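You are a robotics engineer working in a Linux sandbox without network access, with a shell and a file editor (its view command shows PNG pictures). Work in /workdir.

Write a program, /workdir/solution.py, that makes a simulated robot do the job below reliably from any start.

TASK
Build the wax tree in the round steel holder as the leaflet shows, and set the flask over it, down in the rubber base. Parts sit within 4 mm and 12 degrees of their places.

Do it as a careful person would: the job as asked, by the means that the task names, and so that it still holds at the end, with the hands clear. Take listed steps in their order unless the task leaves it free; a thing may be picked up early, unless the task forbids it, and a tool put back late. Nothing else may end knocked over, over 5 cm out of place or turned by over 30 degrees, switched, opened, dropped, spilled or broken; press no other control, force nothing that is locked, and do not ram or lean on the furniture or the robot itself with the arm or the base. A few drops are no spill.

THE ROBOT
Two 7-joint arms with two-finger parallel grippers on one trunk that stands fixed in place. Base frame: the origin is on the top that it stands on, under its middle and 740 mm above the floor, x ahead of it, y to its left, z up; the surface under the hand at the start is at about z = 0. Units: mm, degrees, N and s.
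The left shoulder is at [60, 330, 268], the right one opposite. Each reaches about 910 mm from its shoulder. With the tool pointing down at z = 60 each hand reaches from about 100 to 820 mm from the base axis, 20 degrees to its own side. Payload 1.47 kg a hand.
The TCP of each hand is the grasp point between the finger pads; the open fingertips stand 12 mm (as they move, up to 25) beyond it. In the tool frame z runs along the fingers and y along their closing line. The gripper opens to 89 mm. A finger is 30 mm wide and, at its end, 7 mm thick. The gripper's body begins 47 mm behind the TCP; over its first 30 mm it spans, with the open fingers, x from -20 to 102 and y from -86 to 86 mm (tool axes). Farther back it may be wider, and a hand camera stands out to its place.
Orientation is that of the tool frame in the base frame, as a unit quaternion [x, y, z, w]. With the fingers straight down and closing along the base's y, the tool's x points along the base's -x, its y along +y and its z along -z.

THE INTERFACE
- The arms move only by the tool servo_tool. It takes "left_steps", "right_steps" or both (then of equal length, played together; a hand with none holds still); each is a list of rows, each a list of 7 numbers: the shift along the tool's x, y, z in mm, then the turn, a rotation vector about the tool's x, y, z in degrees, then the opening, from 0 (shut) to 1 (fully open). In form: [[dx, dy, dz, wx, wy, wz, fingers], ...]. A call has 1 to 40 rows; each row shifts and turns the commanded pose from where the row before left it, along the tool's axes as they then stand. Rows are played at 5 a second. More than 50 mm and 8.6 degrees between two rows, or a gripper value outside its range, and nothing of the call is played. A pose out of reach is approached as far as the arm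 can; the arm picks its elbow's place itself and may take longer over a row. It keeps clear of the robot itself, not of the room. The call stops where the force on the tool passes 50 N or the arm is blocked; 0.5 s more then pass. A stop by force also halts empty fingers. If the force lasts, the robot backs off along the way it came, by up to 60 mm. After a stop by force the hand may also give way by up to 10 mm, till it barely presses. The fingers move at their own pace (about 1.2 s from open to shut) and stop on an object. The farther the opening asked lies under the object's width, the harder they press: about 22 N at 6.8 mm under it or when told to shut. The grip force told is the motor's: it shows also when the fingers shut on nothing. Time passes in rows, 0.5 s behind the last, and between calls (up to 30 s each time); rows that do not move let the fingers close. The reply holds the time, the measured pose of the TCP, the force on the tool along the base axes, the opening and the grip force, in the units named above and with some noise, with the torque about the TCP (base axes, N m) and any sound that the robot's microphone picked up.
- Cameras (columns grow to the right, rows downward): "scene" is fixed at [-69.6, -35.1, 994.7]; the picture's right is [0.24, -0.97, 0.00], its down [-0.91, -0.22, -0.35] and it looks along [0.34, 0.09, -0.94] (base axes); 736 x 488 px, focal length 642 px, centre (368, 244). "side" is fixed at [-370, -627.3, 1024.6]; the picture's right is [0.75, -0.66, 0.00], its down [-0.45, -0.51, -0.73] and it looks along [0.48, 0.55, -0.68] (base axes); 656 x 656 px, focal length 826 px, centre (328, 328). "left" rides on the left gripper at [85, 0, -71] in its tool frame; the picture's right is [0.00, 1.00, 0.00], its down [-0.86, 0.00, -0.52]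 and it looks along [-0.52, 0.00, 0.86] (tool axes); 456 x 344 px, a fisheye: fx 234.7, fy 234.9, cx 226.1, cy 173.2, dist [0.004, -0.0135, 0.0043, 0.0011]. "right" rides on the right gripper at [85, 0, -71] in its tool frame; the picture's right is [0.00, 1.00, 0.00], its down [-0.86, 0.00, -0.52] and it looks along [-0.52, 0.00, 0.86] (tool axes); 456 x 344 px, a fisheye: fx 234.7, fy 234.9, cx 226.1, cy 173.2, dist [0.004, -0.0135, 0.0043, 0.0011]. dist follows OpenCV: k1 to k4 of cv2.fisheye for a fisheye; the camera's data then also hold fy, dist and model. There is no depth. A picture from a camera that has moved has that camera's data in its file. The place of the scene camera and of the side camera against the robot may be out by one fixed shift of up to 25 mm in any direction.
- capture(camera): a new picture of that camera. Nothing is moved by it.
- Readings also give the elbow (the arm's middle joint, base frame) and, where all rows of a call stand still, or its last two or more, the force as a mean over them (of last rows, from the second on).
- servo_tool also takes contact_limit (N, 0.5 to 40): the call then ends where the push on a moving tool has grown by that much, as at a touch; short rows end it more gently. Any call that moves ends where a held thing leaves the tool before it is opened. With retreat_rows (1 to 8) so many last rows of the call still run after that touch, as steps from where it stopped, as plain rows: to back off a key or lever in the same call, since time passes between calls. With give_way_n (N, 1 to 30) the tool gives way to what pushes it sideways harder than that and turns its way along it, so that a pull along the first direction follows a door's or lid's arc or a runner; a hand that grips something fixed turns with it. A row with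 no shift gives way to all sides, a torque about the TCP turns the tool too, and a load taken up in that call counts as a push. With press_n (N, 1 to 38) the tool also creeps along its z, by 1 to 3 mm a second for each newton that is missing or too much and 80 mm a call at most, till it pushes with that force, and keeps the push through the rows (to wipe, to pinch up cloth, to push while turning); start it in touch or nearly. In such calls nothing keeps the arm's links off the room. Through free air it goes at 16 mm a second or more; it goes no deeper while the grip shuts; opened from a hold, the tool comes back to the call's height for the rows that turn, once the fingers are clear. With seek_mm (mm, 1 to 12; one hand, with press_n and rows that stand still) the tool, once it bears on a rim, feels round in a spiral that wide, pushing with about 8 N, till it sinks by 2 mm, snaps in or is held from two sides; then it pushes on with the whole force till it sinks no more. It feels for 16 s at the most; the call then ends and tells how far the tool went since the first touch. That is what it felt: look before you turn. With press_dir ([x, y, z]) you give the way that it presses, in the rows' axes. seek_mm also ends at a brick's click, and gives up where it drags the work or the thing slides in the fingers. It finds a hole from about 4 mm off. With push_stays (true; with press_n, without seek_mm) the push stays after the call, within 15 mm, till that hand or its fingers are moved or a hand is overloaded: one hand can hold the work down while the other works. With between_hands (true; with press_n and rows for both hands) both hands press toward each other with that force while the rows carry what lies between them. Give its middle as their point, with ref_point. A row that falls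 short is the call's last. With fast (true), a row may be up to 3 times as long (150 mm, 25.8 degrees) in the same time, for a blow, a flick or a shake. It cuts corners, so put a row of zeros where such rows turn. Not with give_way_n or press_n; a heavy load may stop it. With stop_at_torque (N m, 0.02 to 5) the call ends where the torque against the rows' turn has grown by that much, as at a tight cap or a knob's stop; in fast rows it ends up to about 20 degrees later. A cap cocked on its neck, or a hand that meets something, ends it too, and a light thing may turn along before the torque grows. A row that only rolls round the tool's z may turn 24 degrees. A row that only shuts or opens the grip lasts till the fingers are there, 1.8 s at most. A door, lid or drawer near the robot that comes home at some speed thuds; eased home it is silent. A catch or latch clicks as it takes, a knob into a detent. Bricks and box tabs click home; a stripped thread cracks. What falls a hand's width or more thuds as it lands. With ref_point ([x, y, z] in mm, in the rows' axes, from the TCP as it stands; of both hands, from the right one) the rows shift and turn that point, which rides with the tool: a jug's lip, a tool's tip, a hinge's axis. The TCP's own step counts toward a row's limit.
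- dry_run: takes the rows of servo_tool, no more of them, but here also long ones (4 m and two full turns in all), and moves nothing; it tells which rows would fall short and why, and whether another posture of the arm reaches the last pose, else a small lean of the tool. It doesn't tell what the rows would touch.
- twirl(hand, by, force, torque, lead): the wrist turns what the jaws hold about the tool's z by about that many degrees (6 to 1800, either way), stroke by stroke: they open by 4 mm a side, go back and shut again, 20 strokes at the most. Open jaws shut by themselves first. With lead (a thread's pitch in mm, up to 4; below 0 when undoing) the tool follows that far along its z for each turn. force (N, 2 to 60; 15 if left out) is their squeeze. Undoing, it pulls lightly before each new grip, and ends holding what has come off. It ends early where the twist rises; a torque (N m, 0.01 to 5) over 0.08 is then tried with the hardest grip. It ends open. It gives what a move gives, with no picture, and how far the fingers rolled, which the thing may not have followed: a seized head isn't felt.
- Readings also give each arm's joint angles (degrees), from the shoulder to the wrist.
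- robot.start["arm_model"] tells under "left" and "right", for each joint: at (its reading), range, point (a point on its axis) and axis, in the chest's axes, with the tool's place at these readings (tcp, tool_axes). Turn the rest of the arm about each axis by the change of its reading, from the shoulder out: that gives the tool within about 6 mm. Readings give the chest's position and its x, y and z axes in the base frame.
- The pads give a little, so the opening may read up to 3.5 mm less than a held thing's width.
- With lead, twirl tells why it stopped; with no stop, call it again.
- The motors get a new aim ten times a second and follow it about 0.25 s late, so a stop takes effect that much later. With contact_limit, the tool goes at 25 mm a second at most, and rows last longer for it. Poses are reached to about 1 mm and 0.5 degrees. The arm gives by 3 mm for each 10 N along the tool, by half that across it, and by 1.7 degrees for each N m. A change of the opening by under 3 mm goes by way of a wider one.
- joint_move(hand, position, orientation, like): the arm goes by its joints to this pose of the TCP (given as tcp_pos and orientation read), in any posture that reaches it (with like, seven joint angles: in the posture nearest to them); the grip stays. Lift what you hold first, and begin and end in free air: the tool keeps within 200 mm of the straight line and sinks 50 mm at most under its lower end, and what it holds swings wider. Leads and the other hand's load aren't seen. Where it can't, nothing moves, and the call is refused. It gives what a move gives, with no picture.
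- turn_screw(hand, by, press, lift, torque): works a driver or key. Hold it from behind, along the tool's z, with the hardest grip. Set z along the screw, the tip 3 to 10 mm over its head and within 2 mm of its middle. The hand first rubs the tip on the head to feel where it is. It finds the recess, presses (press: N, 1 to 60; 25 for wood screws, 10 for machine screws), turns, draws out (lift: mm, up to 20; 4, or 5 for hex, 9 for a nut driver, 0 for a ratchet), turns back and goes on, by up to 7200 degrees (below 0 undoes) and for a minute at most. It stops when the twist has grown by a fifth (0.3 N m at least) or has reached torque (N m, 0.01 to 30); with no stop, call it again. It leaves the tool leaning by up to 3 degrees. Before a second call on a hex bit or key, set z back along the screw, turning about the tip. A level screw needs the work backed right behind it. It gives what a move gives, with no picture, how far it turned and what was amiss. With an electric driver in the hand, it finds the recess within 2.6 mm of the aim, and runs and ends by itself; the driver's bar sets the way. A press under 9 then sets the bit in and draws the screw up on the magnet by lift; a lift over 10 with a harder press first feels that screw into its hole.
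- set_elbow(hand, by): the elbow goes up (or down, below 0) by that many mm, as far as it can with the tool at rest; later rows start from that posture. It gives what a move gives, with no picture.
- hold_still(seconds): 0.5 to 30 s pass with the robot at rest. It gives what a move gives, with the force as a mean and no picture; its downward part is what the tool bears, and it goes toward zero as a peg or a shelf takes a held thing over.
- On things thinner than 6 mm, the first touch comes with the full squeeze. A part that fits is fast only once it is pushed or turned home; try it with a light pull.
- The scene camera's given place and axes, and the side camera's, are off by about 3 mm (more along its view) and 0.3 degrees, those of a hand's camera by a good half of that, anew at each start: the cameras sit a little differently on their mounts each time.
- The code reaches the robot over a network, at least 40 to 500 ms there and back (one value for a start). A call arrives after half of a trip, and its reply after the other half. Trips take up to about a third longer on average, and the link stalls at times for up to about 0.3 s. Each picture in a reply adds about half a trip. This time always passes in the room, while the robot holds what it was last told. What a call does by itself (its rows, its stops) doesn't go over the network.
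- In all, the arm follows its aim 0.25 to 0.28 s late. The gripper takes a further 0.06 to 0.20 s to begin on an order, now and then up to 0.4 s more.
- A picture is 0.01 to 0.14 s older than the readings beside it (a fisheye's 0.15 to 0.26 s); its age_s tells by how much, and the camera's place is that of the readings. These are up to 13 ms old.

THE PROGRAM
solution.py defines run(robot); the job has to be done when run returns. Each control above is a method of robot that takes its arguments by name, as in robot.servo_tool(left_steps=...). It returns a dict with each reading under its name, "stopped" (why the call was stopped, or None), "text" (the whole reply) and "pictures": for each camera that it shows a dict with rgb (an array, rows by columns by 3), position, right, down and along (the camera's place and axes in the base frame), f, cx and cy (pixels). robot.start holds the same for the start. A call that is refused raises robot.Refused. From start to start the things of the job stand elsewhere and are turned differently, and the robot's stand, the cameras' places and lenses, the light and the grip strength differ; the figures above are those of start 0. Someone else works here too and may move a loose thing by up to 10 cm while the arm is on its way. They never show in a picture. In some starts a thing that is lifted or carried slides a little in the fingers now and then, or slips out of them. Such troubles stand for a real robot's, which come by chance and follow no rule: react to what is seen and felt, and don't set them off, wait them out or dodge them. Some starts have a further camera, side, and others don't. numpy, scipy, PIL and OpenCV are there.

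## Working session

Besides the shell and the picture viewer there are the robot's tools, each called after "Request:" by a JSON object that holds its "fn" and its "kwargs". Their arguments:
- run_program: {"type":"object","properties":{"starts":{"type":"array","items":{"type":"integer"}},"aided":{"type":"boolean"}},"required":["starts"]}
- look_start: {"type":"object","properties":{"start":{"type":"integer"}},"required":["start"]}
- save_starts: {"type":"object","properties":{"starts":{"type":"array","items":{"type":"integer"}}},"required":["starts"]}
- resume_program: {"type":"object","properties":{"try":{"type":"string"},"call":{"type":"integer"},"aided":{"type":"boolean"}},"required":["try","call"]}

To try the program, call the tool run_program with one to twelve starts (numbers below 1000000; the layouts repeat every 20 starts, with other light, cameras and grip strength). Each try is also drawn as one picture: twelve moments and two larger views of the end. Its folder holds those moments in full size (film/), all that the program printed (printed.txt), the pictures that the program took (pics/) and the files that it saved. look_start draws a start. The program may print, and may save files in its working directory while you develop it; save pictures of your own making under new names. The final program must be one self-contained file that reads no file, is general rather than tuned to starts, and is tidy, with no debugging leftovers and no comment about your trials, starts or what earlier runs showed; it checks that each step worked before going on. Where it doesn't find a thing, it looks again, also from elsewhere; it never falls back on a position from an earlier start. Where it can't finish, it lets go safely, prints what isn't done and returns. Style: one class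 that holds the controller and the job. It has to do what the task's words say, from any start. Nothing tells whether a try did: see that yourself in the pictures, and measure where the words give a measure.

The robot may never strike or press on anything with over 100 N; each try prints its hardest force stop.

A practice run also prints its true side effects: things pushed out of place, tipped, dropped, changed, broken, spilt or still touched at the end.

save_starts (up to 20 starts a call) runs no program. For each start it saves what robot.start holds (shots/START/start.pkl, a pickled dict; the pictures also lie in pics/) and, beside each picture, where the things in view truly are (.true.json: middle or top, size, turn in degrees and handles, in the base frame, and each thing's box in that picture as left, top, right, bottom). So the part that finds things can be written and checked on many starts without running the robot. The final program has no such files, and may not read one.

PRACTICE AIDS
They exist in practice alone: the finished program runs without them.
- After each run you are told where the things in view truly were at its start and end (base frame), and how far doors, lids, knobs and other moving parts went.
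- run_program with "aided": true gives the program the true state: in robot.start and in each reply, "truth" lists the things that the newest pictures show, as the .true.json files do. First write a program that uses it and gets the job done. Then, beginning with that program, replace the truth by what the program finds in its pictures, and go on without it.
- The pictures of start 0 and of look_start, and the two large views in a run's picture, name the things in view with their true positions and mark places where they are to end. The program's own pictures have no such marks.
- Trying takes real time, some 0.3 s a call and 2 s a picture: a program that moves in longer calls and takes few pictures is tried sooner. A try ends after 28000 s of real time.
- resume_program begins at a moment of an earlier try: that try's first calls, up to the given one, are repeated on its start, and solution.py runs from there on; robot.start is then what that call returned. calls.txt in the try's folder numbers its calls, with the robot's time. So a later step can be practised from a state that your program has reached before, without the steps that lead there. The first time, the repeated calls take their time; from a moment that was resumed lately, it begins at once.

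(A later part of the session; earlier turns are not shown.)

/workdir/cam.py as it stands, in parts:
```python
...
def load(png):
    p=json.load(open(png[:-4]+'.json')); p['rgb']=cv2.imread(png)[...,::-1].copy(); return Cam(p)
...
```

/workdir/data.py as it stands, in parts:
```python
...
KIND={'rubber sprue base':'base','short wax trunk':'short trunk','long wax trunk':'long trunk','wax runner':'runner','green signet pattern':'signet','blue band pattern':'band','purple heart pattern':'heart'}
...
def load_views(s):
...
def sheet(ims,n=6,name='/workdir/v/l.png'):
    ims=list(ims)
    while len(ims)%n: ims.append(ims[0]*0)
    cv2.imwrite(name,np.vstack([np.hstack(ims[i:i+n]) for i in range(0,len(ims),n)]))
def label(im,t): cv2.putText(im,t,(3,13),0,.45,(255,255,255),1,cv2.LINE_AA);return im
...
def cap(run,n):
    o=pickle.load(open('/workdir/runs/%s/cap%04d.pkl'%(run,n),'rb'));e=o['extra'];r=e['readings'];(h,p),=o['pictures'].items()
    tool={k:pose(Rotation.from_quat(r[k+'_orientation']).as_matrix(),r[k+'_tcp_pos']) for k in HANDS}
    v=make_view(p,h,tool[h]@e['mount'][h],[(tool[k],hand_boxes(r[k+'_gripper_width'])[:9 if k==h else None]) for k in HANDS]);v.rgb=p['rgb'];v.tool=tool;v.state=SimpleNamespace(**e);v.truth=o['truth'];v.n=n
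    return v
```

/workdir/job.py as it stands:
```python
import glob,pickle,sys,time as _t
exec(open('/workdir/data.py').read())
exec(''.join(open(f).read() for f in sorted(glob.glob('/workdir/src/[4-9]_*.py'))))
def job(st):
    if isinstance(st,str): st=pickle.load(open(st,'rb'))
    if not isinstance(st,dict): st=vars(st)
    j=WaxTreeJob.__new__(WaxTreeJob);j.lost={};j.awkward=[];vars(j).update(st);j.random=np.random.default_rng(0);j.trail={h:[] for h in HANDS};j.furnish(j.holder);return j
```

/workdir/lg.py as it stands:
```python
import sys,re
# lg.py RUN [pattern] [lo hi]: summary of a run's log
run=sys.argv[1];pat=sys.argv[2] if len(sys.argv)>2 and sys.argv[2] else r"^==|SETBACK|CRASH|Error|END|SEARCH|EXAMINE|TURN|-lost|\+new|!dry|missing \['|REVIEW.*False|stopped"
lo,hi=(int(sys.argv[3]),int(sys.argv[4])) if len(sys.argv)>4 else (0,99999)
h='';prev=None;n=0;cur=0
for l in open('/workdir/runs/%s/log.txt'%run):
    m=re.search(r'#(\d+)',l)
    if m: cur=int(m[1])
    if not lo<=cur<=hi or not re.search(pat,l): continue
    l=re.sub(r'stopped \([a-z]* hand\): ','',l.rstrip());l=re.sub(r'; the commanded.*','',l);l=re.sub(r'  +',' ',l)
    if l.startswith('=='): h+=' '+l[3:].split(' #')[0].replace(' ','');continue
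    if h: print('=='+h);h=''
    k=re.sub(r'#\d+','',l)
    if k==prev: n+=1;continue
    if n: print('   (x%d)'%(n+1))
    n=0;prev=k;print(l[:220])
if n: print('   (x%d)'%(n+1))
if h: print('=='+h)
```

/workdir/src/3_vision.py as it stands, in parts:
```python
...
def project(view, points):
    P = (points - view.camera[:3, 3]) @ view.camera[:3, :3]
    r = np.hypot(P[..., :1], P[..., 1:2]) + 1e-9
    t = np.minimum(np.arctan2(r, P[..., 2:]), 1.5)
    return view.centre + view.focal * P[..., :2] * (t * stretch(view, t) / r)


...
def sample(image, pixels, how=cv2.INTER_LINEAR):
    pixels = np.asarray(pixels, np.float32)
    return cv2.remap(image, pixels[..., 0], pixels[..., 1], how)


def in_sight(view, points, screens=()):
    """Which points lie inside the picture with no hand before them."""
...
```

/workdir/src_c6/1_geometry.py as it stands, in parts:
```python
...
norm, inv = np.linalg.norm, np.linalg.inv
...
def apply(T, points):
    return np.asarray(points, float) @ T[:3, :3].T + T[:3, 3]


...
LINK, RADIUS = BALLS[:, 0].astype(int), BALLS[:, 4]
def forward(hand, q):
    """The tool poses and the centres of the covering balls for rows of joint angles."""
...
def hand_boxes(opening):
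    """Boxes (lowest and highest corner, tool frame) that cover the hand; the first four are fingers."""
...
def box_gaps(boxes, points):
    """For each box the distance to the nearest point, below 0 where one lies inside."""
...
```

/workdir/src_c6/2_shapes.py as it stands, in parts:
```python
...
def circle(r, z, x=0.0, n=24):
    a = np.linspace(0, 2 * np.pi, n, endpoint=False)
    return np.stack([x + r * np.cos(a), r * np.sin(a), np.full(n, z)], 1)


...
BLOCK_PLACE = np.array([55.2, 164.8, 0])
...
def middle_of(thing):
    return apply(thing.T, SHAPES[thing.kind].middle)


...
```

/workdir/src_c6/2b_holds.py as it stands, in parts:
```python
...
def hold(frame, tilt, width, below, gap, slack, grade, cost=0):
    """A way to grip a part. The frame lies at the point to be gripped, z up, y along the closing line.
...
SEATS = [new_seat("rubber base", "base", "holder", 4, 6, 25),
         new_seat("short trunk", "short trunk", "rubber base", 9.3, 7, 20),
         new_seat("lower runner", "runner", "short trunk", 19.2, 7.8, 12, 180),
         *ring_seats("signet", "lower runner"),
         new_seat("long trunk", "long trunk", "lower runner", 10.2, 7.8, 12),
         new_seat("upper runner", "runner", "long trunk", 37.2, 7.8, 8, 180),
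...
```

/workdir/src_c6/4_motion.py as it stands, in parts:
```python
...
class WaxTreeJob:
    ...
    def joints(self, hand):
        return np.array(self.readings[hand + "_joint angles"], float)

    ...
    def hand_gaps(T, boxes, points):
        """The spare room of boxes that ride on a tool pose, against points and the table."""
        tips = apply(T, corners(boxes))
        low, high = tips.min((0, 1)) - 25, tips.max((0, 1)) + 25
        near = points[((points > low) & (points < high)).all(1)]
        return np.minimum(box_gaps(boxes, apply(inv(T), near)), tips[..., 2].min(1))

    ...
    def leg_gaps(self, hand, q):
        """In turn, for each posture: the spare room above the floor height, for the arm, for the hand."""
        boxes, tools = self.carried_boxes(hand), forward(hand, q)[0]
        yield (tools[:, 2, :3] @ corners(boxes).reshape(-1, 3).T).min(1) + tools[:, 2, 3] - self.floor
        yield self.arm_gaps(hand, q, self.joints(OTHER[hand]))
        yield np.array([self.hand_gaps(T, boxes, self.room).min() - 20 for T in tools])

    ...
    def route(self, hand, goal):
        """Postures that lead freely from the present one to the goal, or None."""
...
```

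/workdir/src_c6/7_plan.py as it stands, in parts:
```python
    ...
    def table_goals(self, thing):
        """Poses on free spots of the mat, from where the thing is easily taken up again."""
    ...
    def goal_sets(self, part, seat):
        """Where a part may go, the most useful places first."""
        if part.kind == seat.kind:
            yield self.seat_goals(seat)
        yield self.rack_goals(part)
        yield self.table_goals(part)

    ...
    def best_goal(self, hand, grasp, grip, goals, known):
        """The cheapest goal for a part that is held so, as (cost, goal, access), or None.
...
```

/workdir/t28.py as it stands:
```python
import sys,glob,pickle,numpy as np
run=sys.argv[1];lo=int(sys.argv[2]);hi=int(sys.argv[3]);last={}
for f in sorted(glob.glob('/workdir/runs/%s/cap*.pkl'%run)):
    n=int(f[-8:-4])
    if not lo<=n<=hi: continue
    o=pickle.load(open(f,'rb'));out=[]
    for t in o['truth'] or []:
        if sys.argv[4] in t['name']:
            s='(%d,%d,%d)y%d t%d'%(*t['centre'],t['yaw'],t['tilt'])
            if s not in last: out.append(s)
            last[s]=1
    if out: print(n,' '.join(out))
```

```bash
cd /workdir && grep -E '^(DRY|SERVO|skip|CRASH)' runs/020_start0/log.txt | cut -c1-330 | head -24; grep -c '^OK' runs/020_start0/log.txt;  grep -c '^DRY' runs/020_start0/log.txt
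cat > t34.py <<'E'
exec(open('/workdir/job.py').read())
R=pickle.load(open('runs/020_start0/R.pkl','rb'))
def feats(h,q,op):
    T,C=forward(h,q);T=T[0];C=C[0]
    out=[]
    for grp in ([0,1,2,3,4],[5,6,7,8,9]):
        g=norm(C[grp][:,None]-C[LINK>=5],axis=2)-RADIUS[grp][:,None]-RADIUS[LINK>=5]
        b=np.array([box_gaps(hand_boxes(op),apply(inv(T),C[k:k+1]))-RADIUS[k] for k in grp])
        i,k=np.unravel_index(b.argmin(),b.shape)
        out+=[round(g.min()),np.unravel_index(g.argmin(),g.shape)[1]+20,'box',round(b.min()),(grp[i],k)]
    return out
rows=[]
for r in R:
    if r[0]=='servo': rows.append(('S%.0f'%r[3],feats(r[1],r[2],50),r[2].round()));continue
    h,a,b,got,o,st,op=r
    rows.append(('ref' if got is None else 'ok' if abs(got-b).max()<15 else 'dev',feats(h,b,op),b.round()))
rows.sort(key=lambda r:r[1][3])
for r in rows:
    if r[1][3]<62 or r[0]=='ref': print(r[0],*r[1],r[2].astype(int))
E
python t34.py | sed 's/np.int64//g' | awk 'NR<150'
```

```text
skip no free way for the left arm
DRY 0.625 left hand would fall short: row 1, 2, 3, 4 (row 1: the arm would meet the robot's body; short by 4.0 mm and 0.0 degrees; no clear posture reaches the last pose from here)
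SERVO miss 29.4 [-13.1 -29.2  39.8 166.5  -3.3  76.7 150.4] [ -9.2 -29.4  40.1 170.8  -0.6  74.1 153. ] time_s: 294.0 | left_tcp_pos: [178.1, 353.1, 104.7] | left_orientation: [0.375, 0.845, 0.153, -0.349] | left_wrist_force: [-0.5, 0.2, 0.1] | left_moment: [-0.02, 0.0, 0.0] | left_gripper_width: 50.0 | left_grippe
skip no free way for the left arm
skip no free way for the left arm
skip no free way for the left arm
skip no free way for the left arm
skip no free way for the left arm
DRY 0.875 left hand would fall short: row 2 (row 2: the arm would meet the robot's body; short by 6.0 mm and 0.0 degrees; no clear posture reaches the last pose from here; it does with the tool turned by [22.0, 8.0, -19.0] degrees about the base axes)
SERVO miss 7.9 [  3.2 -40.7   9.4 172.6  23.1  83.4  18.3] [  4.  -40.7   7.7 173.8  22.   82.5  18. ] time_s: 380.9 | left_tcp_pos: [131.4, 238.9, 112.3] | left_orientation: [0.932, 0.163, -0.318, 0.055] | left_wrist_force: [0.2, -0.3, 0.3] | left_moment: [0.02, 0.0, 0.01] | left_gripper_width: 50.0 | left_grippe
skip no free way for the left arm
DRY 0.625 every row is in reach
SERVO miss 0.3 [ 12.6 -64.7  26.3 180.   40.6  82.1  37.3] [-12.2 -82.4  50.  176.9  57.  105.2  19.5] time_s: 403.1 | left_tcp_pos: [129.2, 195.9, 101.0] | left_orientation: [0.951, 0.244, -0.186, 0.045] | left_wrist_force: [0.2, -1.5, 0.2] | left_moment: [0.01, 0.03, 0.02] | left_gripper_width: 50.0 | left_gripp
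DRY 0.875 left hand would fall short: row 1, 2 (row 1: the arm would meet the robot's body; short by 5.0 mm and 0.0 degrees; no clear posture reaches the last pose from here)
SERVO miss 10.4 [ 20.6 -44.   35.3 175.   -1.4  72.6 -43.3] [ 22.4 -44.7  35.9 176.7   0.   72.2 -42. ] time_s: 412.1 | left_tcp_pos: [183.5, 312.4, 99.5] | left_orientation: [0.695, -0.641, -0.241, -0.217] | left_wrist_force: [0.1, -0.2, 0.7] | left_moment: [0.0, 0.0, 0.04] | left_gripper_width: 50.0 | left_grippe
DRY 0.75 left hand would fall short: row 1, 2, 3 (row 1: the arm would meet the robot's body; short by 4.0 mm and 0.0 degrees; no clear posture reaches the last pose from here)
SERVO miss 19.2 [  9.1 -28.1  19.8 166.2  -1.1  77.2 -16.3] [  9.2 -29.8  21.2 169.6   0.5  75.4 -16.5] time_s: 434.4 | left_tcp_pos: [172.4, 308.2, 103.0] | left_orientation: [0.887, -0.329, -0.306, -0.112] | left_wrist_force: [0.6, -0.6, -0.7] | left_moment: [0.0, 0.0, 0.02] | left_gripper_width: 50.0 | left_grip
skip no free way for the left arm
DRY 0.875 every row is in reach
SERVO miss 1.2 [ -18.5  -23.9    3.5  169.2 -144.1  -42.3   57.5] [ -19.4  -24.5    3.8  169.6 -143.9  -42.6   57. ] time_s: 478.9 | left_tcp_pos: [204.0, 238.2, 105.9] | left_orientation: [0.76, -0.622, 0.146, 0.121] | left_wrist_force: [0.8, -0.1, -0.1] | left_moment: [0.0, 0.01, 0.04] | left_gripper_width: 50.0 | left_grippe
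DRY 0.875 left hand would fall short: row 1, 2 (row 1: the arm would meet the robot's body; short by 6.0 mm and 0.0 degrees; no clear posture reaches the last pose from here)
SERVO miss 12.2 [  99.5   59.8 -116.   164.1   43.5  103.5  159.1] [ 100.9   59.6 -116.5  166.3   43.5  101.9  159. ] time_s: 498.2 | left_tcp_pos: [177.2, 311.2, 106.1] | left_orientation: [-0.347, 0.879, -0.121, -0.304] | left_wrist_force: [0.8, -1.0, -0.3] | left_moment: [-0.02, 0.01, -0.02] | left_gripper_width: 50.0 | left_
DRY 0.75 right hand would fall short: row 2, 3 (row 2: the arm would meet the robot's body; short by 7.0 mm and 0.0 degrees; no clear posture reaches the last pose from here)
SERVO miss 15.3 [ 15.2 -30.2  42.  166.6  -2.2  77.  149.4] [ 16.9 -31.2  42.7 169.1  -0.3  75.6 150. ] time_s: 522.2 | left_tcp_pos: [424.3, 176.6, 439.7] | left_orientation: [0.943, -0.17, -0.034, 0.286] | left_wrist_force: [1.0, -0.7, 0.2] | left_moment: [-0.04, 0.0, 0.01] | left_gripper_width: 50.0 | left_gripp
56
22
ref 3 27 box -4 (2, (7)) 97 22 box 113 (5, (9)) [ 33 -79 -79 169 139 -50 124]
ref 2 27 box -2 (1, (7)) 41 21 box 80 (5, (9)) [112 -34  19 176 -15  75 -27]
ref 6 27 box -2 (2, (7)) 26 30 box 22 (5, (12)) [ -23    9  -19  171 -137  -47   -3]
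S5 9 27 box 1 (2, (7)) 30 30 box 26 (5, (12)) [ -20    9  -20  171 -137  -48   -2]
ref 8 27 box 2 (2, (7)) 90 21 box 99 (5, (9)) [ 64 -19  11 168 -18  82 -15]
ref 7 26 box 4 (2, (5)) 59 25 box 59 (5, (10)) [-20 -41   0 176  19  79  22]
ref 10 27 box 4 (2, (7)) 100 22 box 120 (5, (9)) [ 35 -78 -77 168 140 -49 126]
ref 16 28 box 6 (1, (3)) 43 21 box 62 (5, (9)) [ -9 -29  40 171  -1  74 153]
ref 12 26 box 6 (2, (7)) 51 25 box 51 (5, (10)) [  4 -41   8 174  22  82  18]
ok 13 27 box 6 (2, (7)) 32 30 box 29 (5, (12)) [ -20    7  -18  170 -136  -48    0]
ref 16 27 box 7 (2, (7)) 97 21 box 103 (5, (9)) [ 64 -19  10 167 -19  83 -16]
ref 16 26 box 8 (1, (1)) 104 30 box 106 (8, (12)) [ 104  -52  -79  162  -44  108 -156]
ref 15 26 box 8 (2, (5)) 61 25 box 59 (5, (10)) [-19 -40   1 174  20  80  23]
S14 13 27 box 8 (2, (7)) 101 22 box 122 (5, (9)) [ 35 -74 -77 167 144 -47 122]
S8 17 26 box 10 (2, (7)) 50 25 box 48 (5, (10)) [  3 -41   9 173  23  83  18]
S18 20 27 box 10 (2, (7)) 101 21 box 106 (5, (9)) [ 63 -19  10 166 -20  84 -17]
ref 23 28 box 10 (1, (2)) 110 27 box 107 (5, (9)) [ 38 -22   3 165 -11  80 -10]
ref 17 27 box 10 (2, (7)) 56 21 box 91 (5, (9)) [110 -33  17 173 -18  76 -29]
ref 13 27 box 11 (2, (5)) 22 21 box 61 (5, (9)) [ 22 -45  36 177   0  72 -42]
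S24 19 27 box 11 (2, (7)) 55 21 box 90 (5, (9)) [108 -33  18 173 -17  76 -30]
ok 20 26 box 12 (2, (7)) 53 25 box 50 (5, (10)) [  4 -40   8 172  23  83  19]
ref 18 28 box 12 (1, (0)) 78 21 box 80 (5, (9)) [  9 -30  21 170   0  75 -16]
ok 17 27 box 13 (2, (5)) 6 30 box 1 (5, (12)) [  12  -43   17  175   33   82 -159]
ok 24 27 box 13 (2, (7)) 105 21 box 107 (5, (7)) [ 63 -19   9 165 -20  85 -17]
ref 24 28 box 13 (1, (0)) 107 25 box 103 (5, (10)) [ 15  -8  -1 163  17  79   9]
S20 21 26 box 13 (2, (5)) 62 25 box 58 (5, (10)) [-20 -40   2 173  22  81  24]
ok 18 27 box 13 (2, (7)) 103 22 box 127 (5, (9)) [ 37 -77 -76 167 142 -49 127]
ref 25 28 box 14 (1, (1)) 47 21 box 60 (5, (9)) [ 17 -31  43 169   0  76 150]
ref 14 26 box 14 (1, (5)) 32 21 box 61 (5, (9)) [ 61 -41  34 175   1  73 144]
ok 21 27 box 14 (2, (7)) 39 30 box 34 (5, (9)) [ -18    6  -17  169 -135  -49    4]
ok 21 27 box 15 (2, (5)) 30 21 box 65 (5, (9)) [ 21 -44  35 175  -2  73 -43]
S10 20 27 box 15 (2, (5)) 30 21 box 65 (5, (9)) [ 21 -44  35 175  -1  73 -43]
ref 18 27 box 15 (1, (7)) 26 21 box 63 (5, (9)) [109 -42  36 176   0  71 -40]
ok 24 26 box 15 (2, (5)) 64 25 box 60 (5, (10)) [-19 -39   2 172  21  81  24]
ref 23 30 box 16 (1, (0)) 112 30 box 114 (8, (12)) [ 101   60 -117  166   43  102  159]
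ok 25 27 box 16 (2, (7)) 63 21 box 97 (5, (9)) [109 -33  16 172 -19  77 -30]
S3 19 27 box 17 (2, (7)) 28 21 box 63 (5, (9)) [109 -42  36 175   0  72 -40]
ok 24 27 box 17 (2, (7)) 23 30 box 21 (5, (12)) [  39   20   -6  165 -134  -53   -6]
ref 24 26 box 17 (2, (5)) 104 30 box 104 (8, (12)) [ 103  -52  -79  160  -44  110 -157]
ok 21 26 box 18 (1, (5)) 65 21 box 111 (5, (9)) [ 72 -39  -5 177 -29  74 153]
ok 19 27 box 18 (4, (9)) 100 23 box 114 (8, (9)) [ 54 -45 -46 168 142 -54 118]
ok 29 28 box 19 (1, (0)) 31 25 box 31 (5, (10)) [-13  86  92 149 -43 125  57]
ref 16 26 box 19 (2, (8)) 14 25 box 18 (5, (10)) [-62 -67  35 177  35  91   3]
ok 24 27 box 20 (2, (5)) 24 30 box 23 (5, (12)) [  -2  -26    5  170   24   78 -164]
ok 30 26 box 20 (2, (7)) 55 25 box 51 (5, (10)) [  5 -39   9 170  23  84  20]
ref 28 28 box 20 (1, (0)) 87 25 box 83 (5, (9)) [  9 -29  21 168   0  77 -17]
ok 25 27 box 20 (2, (7)) 34 21 box 67 (5, (9)) [107 -42  36 174  -2  72 -41]
ref 22 26 box 20 (2, (5)) 40 21 box 65 (5, (9)) [ 59 -40  34 173  -1  74 143]
S13 23 26 box 20 (2, (5)) 39 21 box 63 (5, (9)) [ 57 -41  36 173   0  74 142]
ok 33 28 box 20 (1, (2)) 113 27 box 111 (5, (9)) [ 38 -21   2 164 -11  81 -11]
S11 32 28 box 20 (1, (2)) 113 27 box 112 (5, (9)) [ 38 -21   2 164 -12  81 -11]
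ok 22 27 box 20 (2, (7)) 107 30 box 110 (5, (12)) [ 97 -90 -81 177 -43  86 -84]
ok 29 27 box 21 (2, (5)) 38 21 box 70 (5, (9)) [ 19 -43  34 173  -3  73 -44]
S20 30 26 box 21 (2, (5)) 106 30 box 106 (8, (12)) [ 103  -50  -78  159  -43  109 -159]
ref 30 28 box 21 (1, (0)) 25 30 box 25 (5, (12)) [ 76 -14  65 156   0  84 165]
ok 27 27 box 22 (1, (5)) 34 30 box 30 (5, (12)) [ -22  -35    8  175   30   73 -156]
ref 33 28 box 22 (1, (2)) 58 21 box 67 (5, (9)) [-12 -29  39 167  -3  76 152]
ref 34 23 box 22 (4, (9)) 26 24 box 9 (5, (9)) [ -19  -24    4  170 -144  -43   57]
ref 33 28 box 22 (1, (0)) 109 25 box 104 (5, (10)) [ 15  -9  -1 161  17  81  10]
ok 32 26 box 22 (2, (5)) 104 30 box 103 (8, (12)) [ 103  -52  -78  159  -44  111 -159]
ref 34 28 box 22 (1, (0)) 65 30 box 66 (5, (12)) [ -1 -24  44 163   1  78 158]
ref 33 26 box 23 (1, (0)) 55 21 box 63 (5, (9)) [ 16 -31  42 167  -2  77 149]
ok 22 26 box 23 (1, (5)) 92 30 box 90 (8, (12)) [ 109  -95  -64  174  -60  119 -170]
S7 21 26 box 23 (2, (5)) 18 25 box 23 (5, (10)) [-60 -64  32 176  33  90   6]
ok 33 27 box 23 (2, (7)) 71 21 box 103 (5, (7)) [108 -33  15 170 -21  78 -32]
ok 28 26 box 24 (4, (9)) 84 22 box 110 (8, (9)) [ 111   51 -128  169 -134  -58 -117]
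ok 34 28 box 24 (1, (2)) 25 30 box 26 (5, (12)) [-58 -14  67 156   0  84 164]
ok 23 25 box 24 (3, (10)) 80 22 box 120 (8, (10)) [ 101   50 -129  170 -134  -57  129]
S1 36 25 box 24 (4, (9)) 28 24 box 12 (5, (9)) [ -18  -24    4  169 -144  -42   58]
ref 28 26 box 25 (2, (7)) 0 25 box -1 (5, (9)) [-12 -82  50 177  57 105  20]
S0 28 26 box 25 (2, (7)) 35 25 box 36 (5, (9)) [ 13 -65  26 180  41  82  37]
ok 32 30 box 25 (1, (0)) 113 30 box 114 (8, (12)) [ 100   59 -117  164   43  103  160]
ok 30 26 box 25 (2, (5)) 48 21 box 69 (5, (9)) [ 58 -40  33 172  -2  74 142]
S16 37 28 box 25 (1, (0)) 110 25 box 104 (5, (10)) [ 15  -8   0 161  18  81  10]
ok 24 26 box 25 (2, (5)) 13 25 box 18 (5, (10)) [-63 -65  35 175  35  91   4]
ok 27 26 box 25 (4, (9)) 103 22 box 123 (8, (9)) [115 -40 -47 167 142 -50   4]
S3 36 28 box 25 (1, (0)) 66 30 box 68 (5, (12)) [ -1 -24  43 163   0  78 158]
S19 34 28 box 26 (1, (0)) 91 25 box 86 (5, (9)) [  9 -28  20 166  -1  77 -16]
S12 33 30 box 26 (1, (0)) 112 30 box 113 (8, (12)) [ 100   60 -116  164   44  104  159]
S15 36 26 box 26 (1, (0)) 59 21 box 64 (5, (9)) [ 15 -30  42 167  -2  77 149]
ok 33 27 box 26 (2, (7)) 42 21 box 71 (5, (9)) [106 -41  35 172  -3  72 -42]
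S6 35 28 box 26 (1, (0)) 22 30 box 23 (5, (12)) [ 73 -14  67 155   0  85 164]
ok 39 28 box 26 (1, (0)) 35 30 box 34 (5, (12)) [  2 -20  72 158  -1  81 156]
ok 30 27 box 27 (2, (5)) 38 21 box 65 (5, (9)) [  8 -39  38 173   0  71 -39]
S29 38 26 box 27 (1, (2)) 62 21 box 68 (5, (9)) [-13 -29  40 166  -3  77 150]
ok 30 26 box 27 (4, (9)) 102 22 box 123 (8, (9)) [ 89 -41 -50 168 139 -49 -72]
ok 40 27 box 27 (2, (7)) 115 27 box 113 (5, (7)) [ 62 -19   7 163 -23  87 -20]
ref 39 28 box 28 (1, (2)) 126 30 box 129 (8, (12)) [ 104   54 -103  161   46  102  156]
ok 37 28 box 29 (1, (0)) 91 27 box 86 (5, (9)) [  8 -28  20 165  -1  78 -17]
ok 43 25 box 29 (4, (9)) 30 25 box 17 (5, (9)) [ -19  -24    6  168 -144  -44   59]
ok 32 26 box 30 (2, (7)) 15 25 box 4 (5, (9)) [ -41  -13   20  163 -146  -45 -147]
ok 42 28 box 30 (1, (0)) 126 27 box 127 (5, (9)) [ 47  -7   7 156 -13  84  -9]
ok 43 28 box 30 (1, (2)) 116 27 box 116 (5, (9)) [ 38 -21   2 162 -12  83 -12]
ok 41 26 box 31 (1, (2)) 66 21 box 71 (5, (9)) [-13 -28  39 166  -4  77 151]
ok 30 25 box 31 (3, (10)) 103 22 box 113 (8, (9)) [  88  -44  -49  167  139  -53 -100]
ok 31 25 box 31 (4, (9)) 103 23 box 107 (8, (9)) [ 75 -45 -47 167 141 -55 -86]
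S4 42 28 box 31 (1, (2)) 126 30 box 128 (8, (12)) [ 104   54 -103  160   46  102  157]
ok 43 28 box 31 (1, (0)) 112 25 box 106 (5, (10)) [ 15  -9   0 160  18  82  11]
ok 40 28 box 31 (1, (0)) 25 30 box 26 (5, (12)) [ 75 -13  65 154  -1  85 165]
ok 42 26 box 31 (2, (5)) 71 25 box 64 (5, (10)) [-18 -38   3 169  23  82  26]
ok 41 26 box 32 (1, (0)) 64 21 box 66 (5, (9)) [ 15 -30  41 166  -3  77 149]
ok 33 26 box 32 (2, (5)) 14 25 box 19 (5, (10)) [-64 -64  35 173  35  92   4]
ok 43 28 box 32 (1, (0)) 65 30 box 68 (5, (12)) [ -2 -23  43 161   0  79 157]
ok 36 27 box 33 (2, (7)) 110 22 box 133 (8, (9)) [ 42 -75 -72 164 145 -47 129]
ok 38 27 box 33 (2, (7)) 53 27 box 37 (5, (9)) [ -12    2  -15  168 -133  -51   10]
ok 45 28 box 34 (1, (2)) 117 27 box 115 (5, (9)) [ 69 -26   0 165 -11  78 -12]
ok 43 30 box 35 (1, (0)) 114 30 box 115 (8, (12)) [ 100   58 -117  162   43  104  161]
ok 46 27 box 36 (2, (5)) 54 21 box 81 (5, (5)) [ 16 -41  33 170  -6  74 -45]
ok 53 25 box 36 (4, (9)) 34 25 box 25 (5, (9)) [ -19  -24    7  165 -144  -45   62]
ok 48 26 box 36 (2, (5)) 105 30 box 101 (8, (12)) [ 102  -52  -76  156  -44  114 -161]
ok 40 28 box 36 (1, (2)) 148 30 box 148 (8, (12)) [ 94  34 -91 151  26  93 156]
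ok 40 27 box 37 (2, (5)) 33 30 box 30 (5, (12)) [ -24  -59   30  177   42   80 -148]
ok 45 26 box 37 (2, (7)) 62 25 box 55 (5, (10)) [  5 -37  10 166  25  85  22]
ok 49 28 box 37 (1, (2)) 127 30 box 128 (8, (12)) [ 103   54 -104  159   45  103  157]
ok 47 26 box 38 (2, (5)) 64 21 box 78 (5, (5)) [ 55 -38  32 168  -5  75 141]
ok 52 28 box 39 (1, (2)) 159 30 box 153 (5, (12)) [  62  -25  -82  158   -1   77 -150]
ok 41 30 box 40 (3, (12)) 57 30 box 53 (5, (12)) [-40 -37  39 166  20  68 158]
ok 48 28 box 40 (1, (2)) 87 25 box 84 (5, (10)) [ 30 -24  18 163  14  78   3]
ok 51 27 box 40 (2, (7)) 58 21 box 81 (5, (7)) [103 -39  34 169  -6  73 -44]
ok 46 27 box 40 (1, (7)) 110 30 box 110 (5, (12)) [  90  -39  -44  174    3   63 -132]
ok 49 26 box 41 (1, (2)) 74 21 box 74 (5, (9)) [-14 -28  38 164  -6  78 150]
ok 50 28 box 41 (1, (0)) 26 30 box 28 (5, (12)) [ 74 -12  66 152  -2  87 165]
ok 53 28 box 41 (1, (0)) 67 30 box 71 (5, (9)) [ -3 -23  43 159  -1  80 157]
ok 37 28 box 42 (1, (0)) 124 25 box 119 (5, (10)) [  7 -22  -6 164  -1  76   3]
ok 48 30 box 43 (3, (12)) 24 30 box 19 (5, (12)) [ 26 -41  45 165  29  74 166]
ref 46 26 box 43 (2, (7)) 2 25 box -5 (5, (9)) [-14 -80  50 173  57 105  21]
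ok 46 26 box 44 (2, (7)) 44 25 box 46 (5, (10)) [-51 -21  36 167  44  85  14]
ok 53 28 box 44 (1, (2)) 116 25 box 112 (5, (10)) [-14 -11  11 159  12  77   6]
ok 47 27 box 44 (2, (7)) 117 30 box 119 (5, (12)) [  18  -45  -47  175    1   62 -123]
ok 46 27 box 45 (2, (7)) 119 22 box 132 (8, (9)) [ 66 -37 -56 162 139 -49 152]
ok 41 28 box 45 (0, (0)) 86 21 box 95 (5, (10)) [ 79 -43   0 175   3  69   6]
ok 47 27 box 47 (2, (5)) 24 24 box 12 (5, (9)) [   2  -21   39  159 -159  -39   82]
ok 56 28 box 47 (1, (2)) 135 27 box 135 (5, (9)) [ 39 -13   2 157  -8  80  -8]
ok 59 28 box 47 (1, (2)) 127 30 box 128 (8, (12)) [ 103   54 -104  157   45  104  158]
ok 57 28 box 48 (1, (0)) 95 27 box 93 (5, (9)) [  7 -26  20 161  -3  80 -17]
ok 47 26 box 48 (2, (5)) 19 25 box 20 (5, (10)) [-65 -60  36 168  35  92   5]
ok 54 30 box 49 (3, (12)) 45 30 box 45 (5, (12)) [  15  -23   10  162   16   78 -170]
ok 60 28 box 49 (1, (2)) 141 30 box 136 (5, (12)) [  62  -19  -57  159    0   74 -158]
ok 58 26 box 50 (2, (5)) 77 26 box 74 (5, (9)) [ 13 -29  40 162  -6  79 148]
ok 27 21 box 50 (4, (9)) 110 21 box 135 (5, (12)) [  49 -102  -60  177  -61  104  -78]
ok 59 28 box 50 (2, (2)) 124 27 box 127 (5, (9)) [ 38 -19   0 158 -13  85 -13]
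ok 63 28 box 50 (1, (2)) 130 27 box 130 (5, (9)) [  3  -3  18 154 -16  83 -10]
ok 55 26 box 51 (2, (7)) 4 25 box -3 (5, (9)) [-15 -79  50 171  57 106  21]
ok 62 28 box 51 (1, (0)) 113 28 box 110 (5, (10)) [ 16  -9   1 156  20  85  13]
ok 60 28 box 52 (1, (2)) 21 30 box 20 (5, (12)) [-53 -48  96 149  23  88 136]
ok 55 27 box 52 (2, (5)) 21 30 box 16 (5, (12)) [  20  -59   48  171   49   86 -170]
ok 70 25 box 53 (4, (9)) 43 27 box 36 (5, (5)) [ -19  -23   11  161 -143  -46   66]
ok 55 28 box 54 (1, (0)) 143 25 box 135 (5, (10)) [  9 -11  -2 156   3  79   3]
ok 59 30 box 56 (1, (0)) 117 30 box 116 (8, (12)) [  99   57 -118  159   42  105  163]
```

```bash
cd /workdir && cat t11.py | head -60; cat show11.sh; python - <<'E'
exec(open('/workdir/data.py').read())
for s in range(20):
    V,TT=load_views(s);o=[]
    for t in TT:
        c=np.array(t['centre'][:2]);d=[norm(c-[60,330]),norm(c-[60,-330]),norm(c)]
        if min(d[:2])<175 or d[2]<135 or c[0]<70: o.append('%s(%d,%d)y%d[%d]'%(KIND.get(t['name'],t['name']),*c,t['yaw'],min(d)))
    print(s,len(TT),*o)
E
```

```text
exec(open('/workdir/job.py').read())
def mk(s):
    j=WaxTreeJob.__new__(WaxTreeJob);j.load={'left':None,'right':None};j.failed=[];j.floor=60;j.random=np.random.default_rng(0)
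    j.readings={h+'_joint angles':PARKED for h in HANDS}
    det=pickle.load(open('v/det%d.pkl'%s,'rb'));fit_,_=pickle.load(open('v/fit%d.pkl'%s,'rb'))
    j.things=[new_thing(t.kind,t.T,t.kind=='holder') for t in fit_]+[new_thing(t.kind,t.T,t.kind!='flask') for t in det if t.kind in('rack','block','flask')]
    H=j.all_of('holder')[0];j.holder=H.T[:3,3];j.tree={'holder':H};j.furnish(j.holder);j.holes=list(apply(j.all_of('rack')[0].T,RACK_HOLES));return j
def desc(j,m):
    T=m.thing.T@inv(m.hold.grip);G=m.goal.T@inv(m.hold.grip)
    return '%s%s%.0f/%.0f(%.0f+%.0f)'%(m.hand[0],{60:'A',130:'S'}.get(m.hold.cost,'W') if not m.hold.grade else '',angle(T[:3,2],-Z),angle(G[:3,2],-Z),m.way.cost,m.cost-m.way.cost-m.hold.cost-m.goal.cost)
if __name__=='__main__':
  for s in map(int,sys.argv[1:]):
    j=mk(s);out=[];t0=_t.time()
    for seat in SEATS:
        for k in range(8):
            parts=j.strays(seat) or j.loose(seat.kind);m=j.choose(parts,seat)
            if not m: out.append('FAIL '+seat.name+str([(t.kind,middle_of(t).round()) for t in parts]));break
            out.append(('' if m.goal.seat else 'K-' if m.goal.depth else 'RELAY-')+m.thing.kind[:2]+':'+desc(j,m));m.thing.T=m.goal.T
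            if m.goal.seat: m.thing.fixed=True;j.tree[seat.name]=m.thing
            j.survey_room()
            if m.goal.seat: break
        if seat.name not in j.tree:
            t=j.loose(seat.kind)[0];t.T=pose(rz(seat.yaw or 0),j.place_of(seat));t.fixed=True;j.tree[seat.name]=t;j.survey_room()
    print(s,'%.0fs'%(_t.time()-t0),' '.join(out),flush=True)
cat v/a.txt v/b.txt | python -c "
import sys,re
for l in sys.stdin:
    w=l.split(' ');keep=[]
    for x in w:
        m=re.search(r':[lr]\d+/\d+\((\d+)\+(\d+)\)$',x.strip())
        if m and int(m[1])<100 and int(m[2])<100 and 'RELAY' not in x: continue
        keep.append(x.strip())
    print(' '.join(keep).replace('RELAY','R'))
"
0 16 signet(168,325)y110[108]
1 16
2 16 short trunk(152,272)y86[108] runner(171,-199)y148[171] runner(205,-339)y-1[145] band(172,206)y32[167]
3 16 signet(139,256)y-23[108]
4 16 signet(222,339)y65[162] runner(180,-255)y-50[141] band(130,-18)y-18[131]
5 16 short trunk(6,199)y180[141] runner(87,-91)y-90[125] signet(73,14)y174[74] long trunk(87,-184)y-125[148]
6 16 runner(198,-272)y-162[149] signet(96,12)y53[96] signet(78,-90)y-118[119]
7 16 signet(176,201)y-38[173] runner(128,-32)y-130[131]
8 16 short trunk(195,435)y64[171] signet(103,204)y-153[133]
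9 16
10 16 long trunk(180,306)y-52[122] heart(157,234)y79[136]
11 16 runner(49,-218)y175[112] signet(97,-35)y58[103] signet(94,52)y-83[107] heart(53,232)y153[98]
12 16 signet(120,16)y174[121] runner(135,-187)y-57[161]
13 16 runner(118,20)y117[119] long trunk(78,241)y56[90]
14 16
15 16 runner(195,-220)y172[174] runner(128,6)y-7[128] band(193,261)y10[149]
16 16 signet(174,276)y158[126] signet(154,195)y-134[164]
17 16 signet(166,304)y26[109]
18 16
19 16 signet(80,72)y-146[107] signet(108,243)y-177[99] signet(231,366)y-143[174] band(225,328)y-2[165] band(223,288)y-2[168]
```

```bash
cd /workdir && python lg.py 019_start4 . 195 232 | cut -c1-200 | head -70; python lg.py 019_start12 . 74 130 | cut -c1-200 | grep -v capture | head -60
```

```text
 #195 capture left
 #196 279s joint l [332.2 207.9 125. ] F [ 0.1 -0.1 -0.6] w 88.8 [ 13 -32 17 166 3 38 -136]
 #198 capture left
 +new #198 signet[338.7 211.4 4.2] y80 t85 s0.95
 -> ['signet[338.7 211.4 4.2] y80 t85 s0.95']
PICK #198 left signet[ 93.6 -109. 4.2] y38 t85 s0.96 tilt 57 cost 46 hold 47 rack
 #199 294s servo l [332.1 207.9 124.8] F [0.3 0.9 0.2] w 49.6 L
 #200 297s joint l [ 100.7 -119.1 82.6] F [-0.5 0.3 0.1] w 49.6 [ 53 57 33 73 0 107 -146]
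 #202 capture left
 #204 300s servo l [ 101.2 -118.9 82.7] F [0. 0.2 0.4] w 28.6 L
 #205 302s servo l [ 101. -118.7 48. ] F [ 0.4 -0.8 0.4] w 28.6 L4
 #206 304s servo l [ 101.6 -119.2 26.9] F [0.2 0.5 0.6] w 28.6 L3
 #207 305s servo l [ 101.5 -119.2 26.9] F [-0.4 0.3 0.2] w 22.8 L
 #208 307s servo l [ 101.4 -119.2 81.8] F [-0.2 0.5 0.1] w 22.8 L
 got w 22.8 (23.2) signet[ 92.8 -109.4 4.2] y40 t85 s0.96
 #209 308s joint l [ 102.4 -119.8 127.7] F [-0.5 0.1 -0.2] w 22.8 [ 50 53 36 74 2 110 -143]
 #210 312s joint l [341.2 203.5 125.2] F [-1.1 0.2 1. ] w 22.8 [ 21 -17 7 152 -6 52 -40]
 #211 314s joint l [455.2 -64.3 456.3] F [ 0.4 -0.2 0.4] w 22.8 [24 -4 15 95 16 62 54]
 #213 capture left
 #214 capture right
 #215 318s joint l [454.5 -64. 456.1] F [ 0. -0.7 0.1] w 22.8 [ 23 -4 16 95 16 62 144]
 #217 capture left
 #218 capture right
 GAUGE #218 4 signet agree 0.69 dfoot [-0.5 -0. 2.7] drot [-0.9 -3.1 -1.2]
 #219 324s joint l [197.6 44.9 148.2] F [-2.9 -0.3 -4. ] w 0.0 [ 49 -8 3 139 19 70 34] the held thing left the tool
SETBACK #219 signet 1 the left arm was stopped on its way
 #221 326s servo l [200.8 44.3 190.6] F [-0.7 -0.7 0.2] w 0.0 L
SEARCH #221 ['signet']
 #222 328s joint l [195.1 31.3 143.2] F [-0.6 0.7 0.1] w 0.0 [ 59 -13 4 144 5 59 17]
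 #223 331s servo l [195.1 31.4 143.2] F [-0.3 -1. -0.2] w 88.6 L
 #225 capture left
 #226 334s joint l [194.9 59.9 142.6] F [-0.9 0.3 -0.6] w 88.6 [ 27 -33 31 158 33 54 81]
 #228 capture left
 #229 339s joint l [167.2 29.7 143. ] F [ 0. 0.7 -0.1] w 88.6 [ 73 -18 3 150 -9 54 -52]
 #231 capture left
 +new #231 signet[416.9 32.9 4.2] y-169 t85 s0.63
EXAMINE #231 signet[416.9 32.9 4.2] y-169 t85 s0.63
 #232 343s joint l [420. 27. 124.9] F [-0.6 0.7 -0.6] w 88.6 [ 39 14 3 116 -6 59 -26]
 #74 120s joint r [378.2 92.7 126.9] F [ 0.5 -0.2 0.2] w 88.7 [ 50 14 1 118 12 42 120]
 #77 128s joint r [374.2 96.4 126.6] F [ 0.4 -0.1 -0.1] w 88.7 [ 52 18 6 112 -15 51 -80]
 #80 135s joint r [378.9 92.1 126.9] F [ 0.2 -0.2 -0.1] w 88.7 [ 50 14 0 118 12 42 120]
 #81 139s joint r [ 424.4 -176.8 439.8] F [-0.5 -0.5 -0.2] w 88.7 [ 1 -12 2 100 33 100 -15]
 #82 142s joint l [378.5 96.9 124.2] F [-0.3 0.5 -0.2] w 89.1 [ 16 -5 16 141 16 45 78]
 +new #84 signet[374.6 92.7 8.6] y130 t119 s0.79L
 -> ['signet[374.6 92.7 8.6] y130 t119 s0.79L']
PICK #84 left signet[374.6 92.7 8.6] y130 t119 s0.79L tilt 18 cost 19 hold 60 aside
 #85 163s servo l [378.7 97.1 124.4] F [ 1. 0.2 -0.7] w 50.1 L
 #86 165s joint l [393.2 91.6 86.9] F [ 0.1 -0.7 0.3] w 50.1 [ 40 12 1 126 -12 58 110]
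 #90 168s servo l [393.2 90.8 86.9] F [0. 0.4 0.7] w 28.7 L
 #91 171s servo l [384.2 92.2 52.7] F [-0.4 0.4 -0.1] w 28.7 L4
 #92 172s servo l [382.6 90.7 53.4] F [-0.2 0. -0.7] w 28.7 L
 #93 173s servo l [383.4 91.9 53.2] F [-0.4 0.2 -0.2] w 28.7 L
 #94 175s servo l [380.4 93. 32.9] F [ 0.9 -0.9 -0.3] w 28.7 L3
 #95 177s servo l [380.3 93.1 32.8] F [0.4 0. 0. ] w 23.5 L
 #96 179s servo l [390.3 89.3 87.2] F [-0.3 0.2 -0.4] w 23.5 L
 got w 23.5 (23.5) signet[374.2 91.8 8.2] y137 t111 s0.88L
SETBACK #96 rubber base there is no place for the signet
   (x30)
 #127 471s servo l [389.1 88.2 33. ] F [-0.4 -0.1 2. ] w 23.5 L2 TOUCH
CRASH Traceback (most recent call last):
 File "solution.py", line 1965, in run
 try: j.work()
 ~~~~~~^^
 File "solution.py", line 1869, in work
 self.empty(hand)
 ~~~~~~~~~~^^^^^^
 File "solution.py", line 1859, in empty
 self.let_go(hand)
 ~~~~~~~~~~~^^^^^^
 File "solution.py", line 1912, in g
 c=before(j,*a) if before else None
 ~~~~~~^^^^^^
 File "solution.py", line 1937, in <lambda>
 _hook('let_go',lambda j,h:log(' LETGO foot',j.foot(h),'off',(j.foot(h)-j._goal.T[:3,3]).round(1)))
 ^^^^^^^
AttributeError: 'WaxTreeJob' object has no attribute '_goal'
END 471s #127 cpu 286
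```

```bash
cd /workdir && python lg.py 019_start4 . 232 300 | cut -c1-200 | grep -v capture | head -50;  python t28.py 019_start4 198 300 signet; cat > t35.py <<'E'
exec(open('/workdir/job.py').read())
j=job('runs/019_start12/state0097.pkl');load=j.load['left'];print(load.T.round(2),load.hold.grade)
goals=j.table_goals(load);print(len(goals))
for g in goals[:24:6]+goals[12:24:6]:
    T=g.T@inv(load.T);print(g.cost,T[:3,:3].round(2)[2],j.hand_gaps(T,hand_boxes(load.hold.opening),j.room).round(1))
E
python t35.py
```

```text
 #232 343s joint l [420. 27. 124.9] F [-0.6 0.7 -0.6] w 88.6 [ 39 14 3 116 -6 59 -26]
 #235 346s joint l [417.8 29.5 169.5] F [-0.1 -0.4 -0.5] w 88.6 [ 36 5 7 121 -9 57 -68]
 #236 347s joint l [410.3 31.2 124.5] F [-0.1 0.5 -0.8] w 88.6 [ 34 4 9 132 -15 40 -108]
 #239 354s joint l [420.4 39. 169.9] F [-0.4 -0.6 0.4] w 88.6 [ 32 2 3 126 13 52 90] !DEV like [ 49 2 -14 126 13 52 90]
 #240 354s joint l [420.1 38.6 125.5] F [-1.4 0.1 -0.4] w 88.6 [ 32 6 4 129 14 45 88]
 +new #242 signet[418.6 33.3 4.2] y-168 t85 s0.95
 -> ['signet[418.6 33.3 4.2] y-168 t85 s0.95']
PICK #242 left signet[368.4 133.4 4.2] y26 t85 s0.96 tilt 40 cost 33 hold 30 rack
 #243 364s servo l [420. 38.8 125.6] F [-1.4 0. 0.4] w 49.8 L
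 #244 366s joint l [382. 75.8 183. ] F [-0.6 0.2 -0.2] w 49.8 [ 44 7 -6 114 2 78 124]
 #245 367s joint l [371.1 128.5 85. ] F [-0.2 0.3 0.2] w 49.8 [ 72 26 -32 114 -3 80 155]
 #249 370s servo l [371.2 128.5 85. ] F [ 0. -0.1 -0.4] w 28.8 L
 #250 372s servo l [373.1 130.5 50.1] F [-0.1 0. -0.4] w 28.8 L4
 #251 374s servo l [372.9 129.4 29.4] F [-0.6 -0.3 0.1] w 28.8 L3
 #252 376s servo l [372.8 129.4 29.3] F [-0.1 -0.3 -0.2] w 22.9 L
 #253 377s servo l [373.2 130.6 84.6] F [0.9 0.1 0.2] w 22.9 L
 got w 22.9 (23.2) signet[370.3 135.2 4.2] y26 t85 s0.94
 #254 381s joint l [455. -63.9 456.2] F [ 0.2 -0.2 0.1] w 22.9 [40 -4 0 95 15 62 55]
 #258 384s joint l [455.1 -63.5 455.8] F [-0.3 -0.3 -0.3] w 22.9 [ 38 -4 2 95 15 62 145]
 GAUGE #261 4 signet agree 0.65 dfoot [-0.2 0.5 0.4] drot [-3.1 -1.1 -1.1]
SETBACK #261 signet 1 no free way for the left arm
   (x28)
 #290 612s servo l [455.1 -63.7 100.4] F [-0.3 -0.4 0.7] w 22.9 L2 TOUCH
 LETGO foot [462. -76.7 59.9] off [222. -7.2 27.4]
 #291 614s servo l [454.7 -64.1 100.7] F [-0.4 -1. -0.4] w 28.8 L
 #292 615s servo l [452.8 -64. 154.7] F [ 0. 0.3 -0.8] w 28.8 L
 #293 617s servo l [453.1 -63.9 155. ] F [-0.1 -0.9 -0.2] w 50.0 L
 #294 619s joint l [492.6 35.5 400. ] F [-1. -0.9 0.3] w 50.0 [ 23 -3 -1 100 31 72 61]
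 #295 621s joint l [424.5 177. 440.3] F [-1.4 -0.5 -0.7] w 50.0 [ 1 -12 1 100 33 100 -15]
END 621s #295 cpu 244
198 (214,244,4)y80 t85 (222,339,4)y65 t85 (332,213,4)y81 t85 (89,-104,4)y40 t85 (367,141,4)y25 t85
213 (454,-81,429)y-72 t40
217 (463,-86,433)y20 t7
225 (420,26,4)y-169 t85
256 (454,-79,432)y-72 t55
260 (463,-82,435)y21 t15
[[  0.32   0.64   0.69 -31.28]
 [ -0.91  -0.     0.42 -11.41]
 [  0.27  -0.77   0.58   6.29]
 [  0.     0.     0.     1.  ]] 0
120
88.47523021207257 [ 0.7   0.04 -0.71] [  1.1  12.7  -0.2  10.9  30.4  43.5  28.5  37.7  41.   37.1  39.1 102.1 116.7]
85.90980209182923 [ 0.7   0.04 -0.71] [  1.1  12.7  -0.2  10.9  30.4  38.9  28.5  41.5  42.7  47.8  29.7 105.8 118.6]
85.90980209182923 [-0.58  0.04  0.81] [ -41.5  -37.5  -42.9  -39.4  -69.2  -96.8  -71.1 -100.2 -108.9 -179.2 -122.3 -172.3 -160.8]
88.47523021207257 [-0.58  0.04  0.81] [ -41.5  -37.5  -42.9  -39.4  -69.2  -96.8  -71.1 -100.2 -108.9 -179.2 -122.3 -172.3 -160.8]
85.90980209182923 [-0.58  0.04  0.81] [ -41.5  -37.5  -42.9  -39.4  -69.2  -96.8  -71.1 -100.2 -108.9 -179.2 -122.3 -172.3 -160.8]
88.47523021207257 [-0.58  0.04  0.81] [ -41.5  -37.5  -42.9  -39.4  -69.2  -96.8  -71.1 -100.2 -108.9 -179.2 -122.3 -172.3 -160.8]
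```

```bash
cd /workdir && ls runs/019_start4/state02[5-9]*; cat > t35.py <<'E'
exec(open('/workdir/job.py').read())
for n in (262,270,288):
    j=job('runs/019_start4/state%04d.pkl'%n);h='left';load=j.load[h]
    seat=[s for s in SEATS if s.name not in j.tree][0]
    for goals in j.goal_sets(load,seat):
        b=j.best_goal(h,load.hold,load.T,goals,{})
        if b: break
    c,g,w=b;print(n,len(j.failed),round(c),g.T[:3,3].round(),g.depth,w.above.round(),j.joints(h),j.joints('right'))
    print([x.round(1) for x in j.leg_gaps(h,np.array([j.joints(h),w.above]))])
    t=_t.time();print(j.route(h,w.above),_t.time()-t)
print([(t.kind,middle_of(t).round()) for t in j.things])
E
python t35.py
```

```text
runs/019_start4/state0253.pkl
runs/019_start4/state0262.pkl
runs/019_start4/state0263.pkl
runs/019_start4/state0264.pkl
runs/019_start4/state0265.pkl
runs/019_start4/state0266.pkl
runs/019_start4/state0267.pkl
runs/019_start4/state0268.pkl
runs/019_start4/state0269.pkl
runs/019_start4/state0270.pkl
runs/019_start4/state0271.pkl
runs/019_start4/state0272.pkl
runs/019_start4/state0273.pkl
runs/019_start4/state0274.pkl
runs/019_start4/state0275.pkl
runs/019_start4/state0276.pkl
runs/019_start4/state0277.pkl
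runs/019_start4/state0278.pkl
runs/019_start4/state0279.pkl
runs/019_start4/state0280.pkl
runs/019_start4/state0281.pkl
runs/019_start4/state0282.pkl
runs/019_start4/state0283.pkl
runs/019_start4/state0284.pkl
runs/019_start4/state0285.pkl
runs/019_start4/state0286.pkl
runs/019_start4/state0287.pkl
runs/019_start4/state0288.pkl
262 1 218 [143. 146.   9.] 5.2 [  22.  -70.   82.  157. -145.  -46.   64.] [ 38.4  -3.9   1.7  94.8  14.9  62.1 145. ] [  0.8 -12.    1.4 100.1  32.9  99.8 -14.9]
[array([354.4,   2.4]), array([27.3,  3. ]), array([79. , 16.5])]
None 3.515756130218506
270 9 638 [143. 146.   9.] 5.2 [-112.   24.  -94.  175.  150.  -31.  146.] [ 38.4  -3.9   1.7  94.8  14.9  62.1 145. ] [  0.8 -12.    1.4 100.1  32.9  99.8 -14.9]
[array([354.4,   2.4]), array([27.3,  6.6]), array([79. , 16.2])]
None 3.2790300846099854
288 27 1425 [131. 108.   9.] 5.2 [-131.   21.  -83.  170.  138.  -31.  152.] [ 38.4  -3.9   1.7  94.8  14.9  62.1 145. ] [  0.8 -12.    1.4 100.1  32.9  99.8 -14.9]
[array([354.4,   2.4]), array([27.3, 24.8]), array([79., 16.])]
None 6.374202013015747
[('holder', array([237., -70.,   7.])), ('block', array([294.,  97.,  14.])), ('flask', array([371., 317.,  65.])), ('rack', array([136.,  65.,  14.])), ('long trunk', array([ 401., -149.,   22.])), ('runner', array([ 183., -253.,    6.])), ('heart', array([362.,  19.,  22.])), ('band', array([181., 133.,  33.])), ('band', array([169.,  95.,  33.])), ('band', array([156.,  58.,  33.])), ('band', array([143.,  20.,  33.])), ('band', array([131., -18.,  33.])), ('signet', array([230., 337.,   4.])), ('signet', array([221., 241.,   4.])), ('base', array([238., -69.,  14.])), ('short trunk', array([240., -70.,  27.])), ('runner', array([239., -70.,  39.])), ('signet', array([339., 212.,   4.])), ('signet', array([419.,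  33.,   4.]))]
```

```bash
cd /workdir && cat > t36.py <<'E'
exec(open('/workdir/data.py').read())
ims=[]
for run in ('019_start0','019_start7','019_start9','019_start10'):
    best=[]
    for f in sorted(glob.glob('runs/%s/cap*.pkl'%run))[:60]:
        v=cap(run,int(f[-8:-4]))
        if v.state.floor!=60: continue
        P=v.state.holder+BLOCK_PLACE+14*Z
        if in_sight(v,P+circle(45,0,n=8)).all(): best.append((norm(v.camera[:3,3]-P)+2*norm((v.camera[:3,3]-P)[:2]),v,P))
    best.sort(key=lambda b:b[0])
    for d,v,P in best[:1]:
        g=np.arange(-70,70,.25);G=P+np.stack(np.meshgrid(g[160:-160],g,[0]),-1)[:,:,0]
        im=sample(v.rgb[...,::-1].copy(),project(v,G),cv2.INTER_CUBIC);ims.append(label(im,'%.0f'%d))
sheet(ims,4)
E
python t36.py; grep -o '"name": "[^"]*"' -h shots/0/pics/*.true.json | sort | uniq -c
```

```text
     20 "name": "blue band pattern"
     20 "name": "green signet pattern"
      4 "name": "long wax trunk"
      4 "name": "purple heart pattern"
      4 "name": "rubber sprue base"
      4 "name": "short wax trunk"
      8 "name": "wax runner"
```

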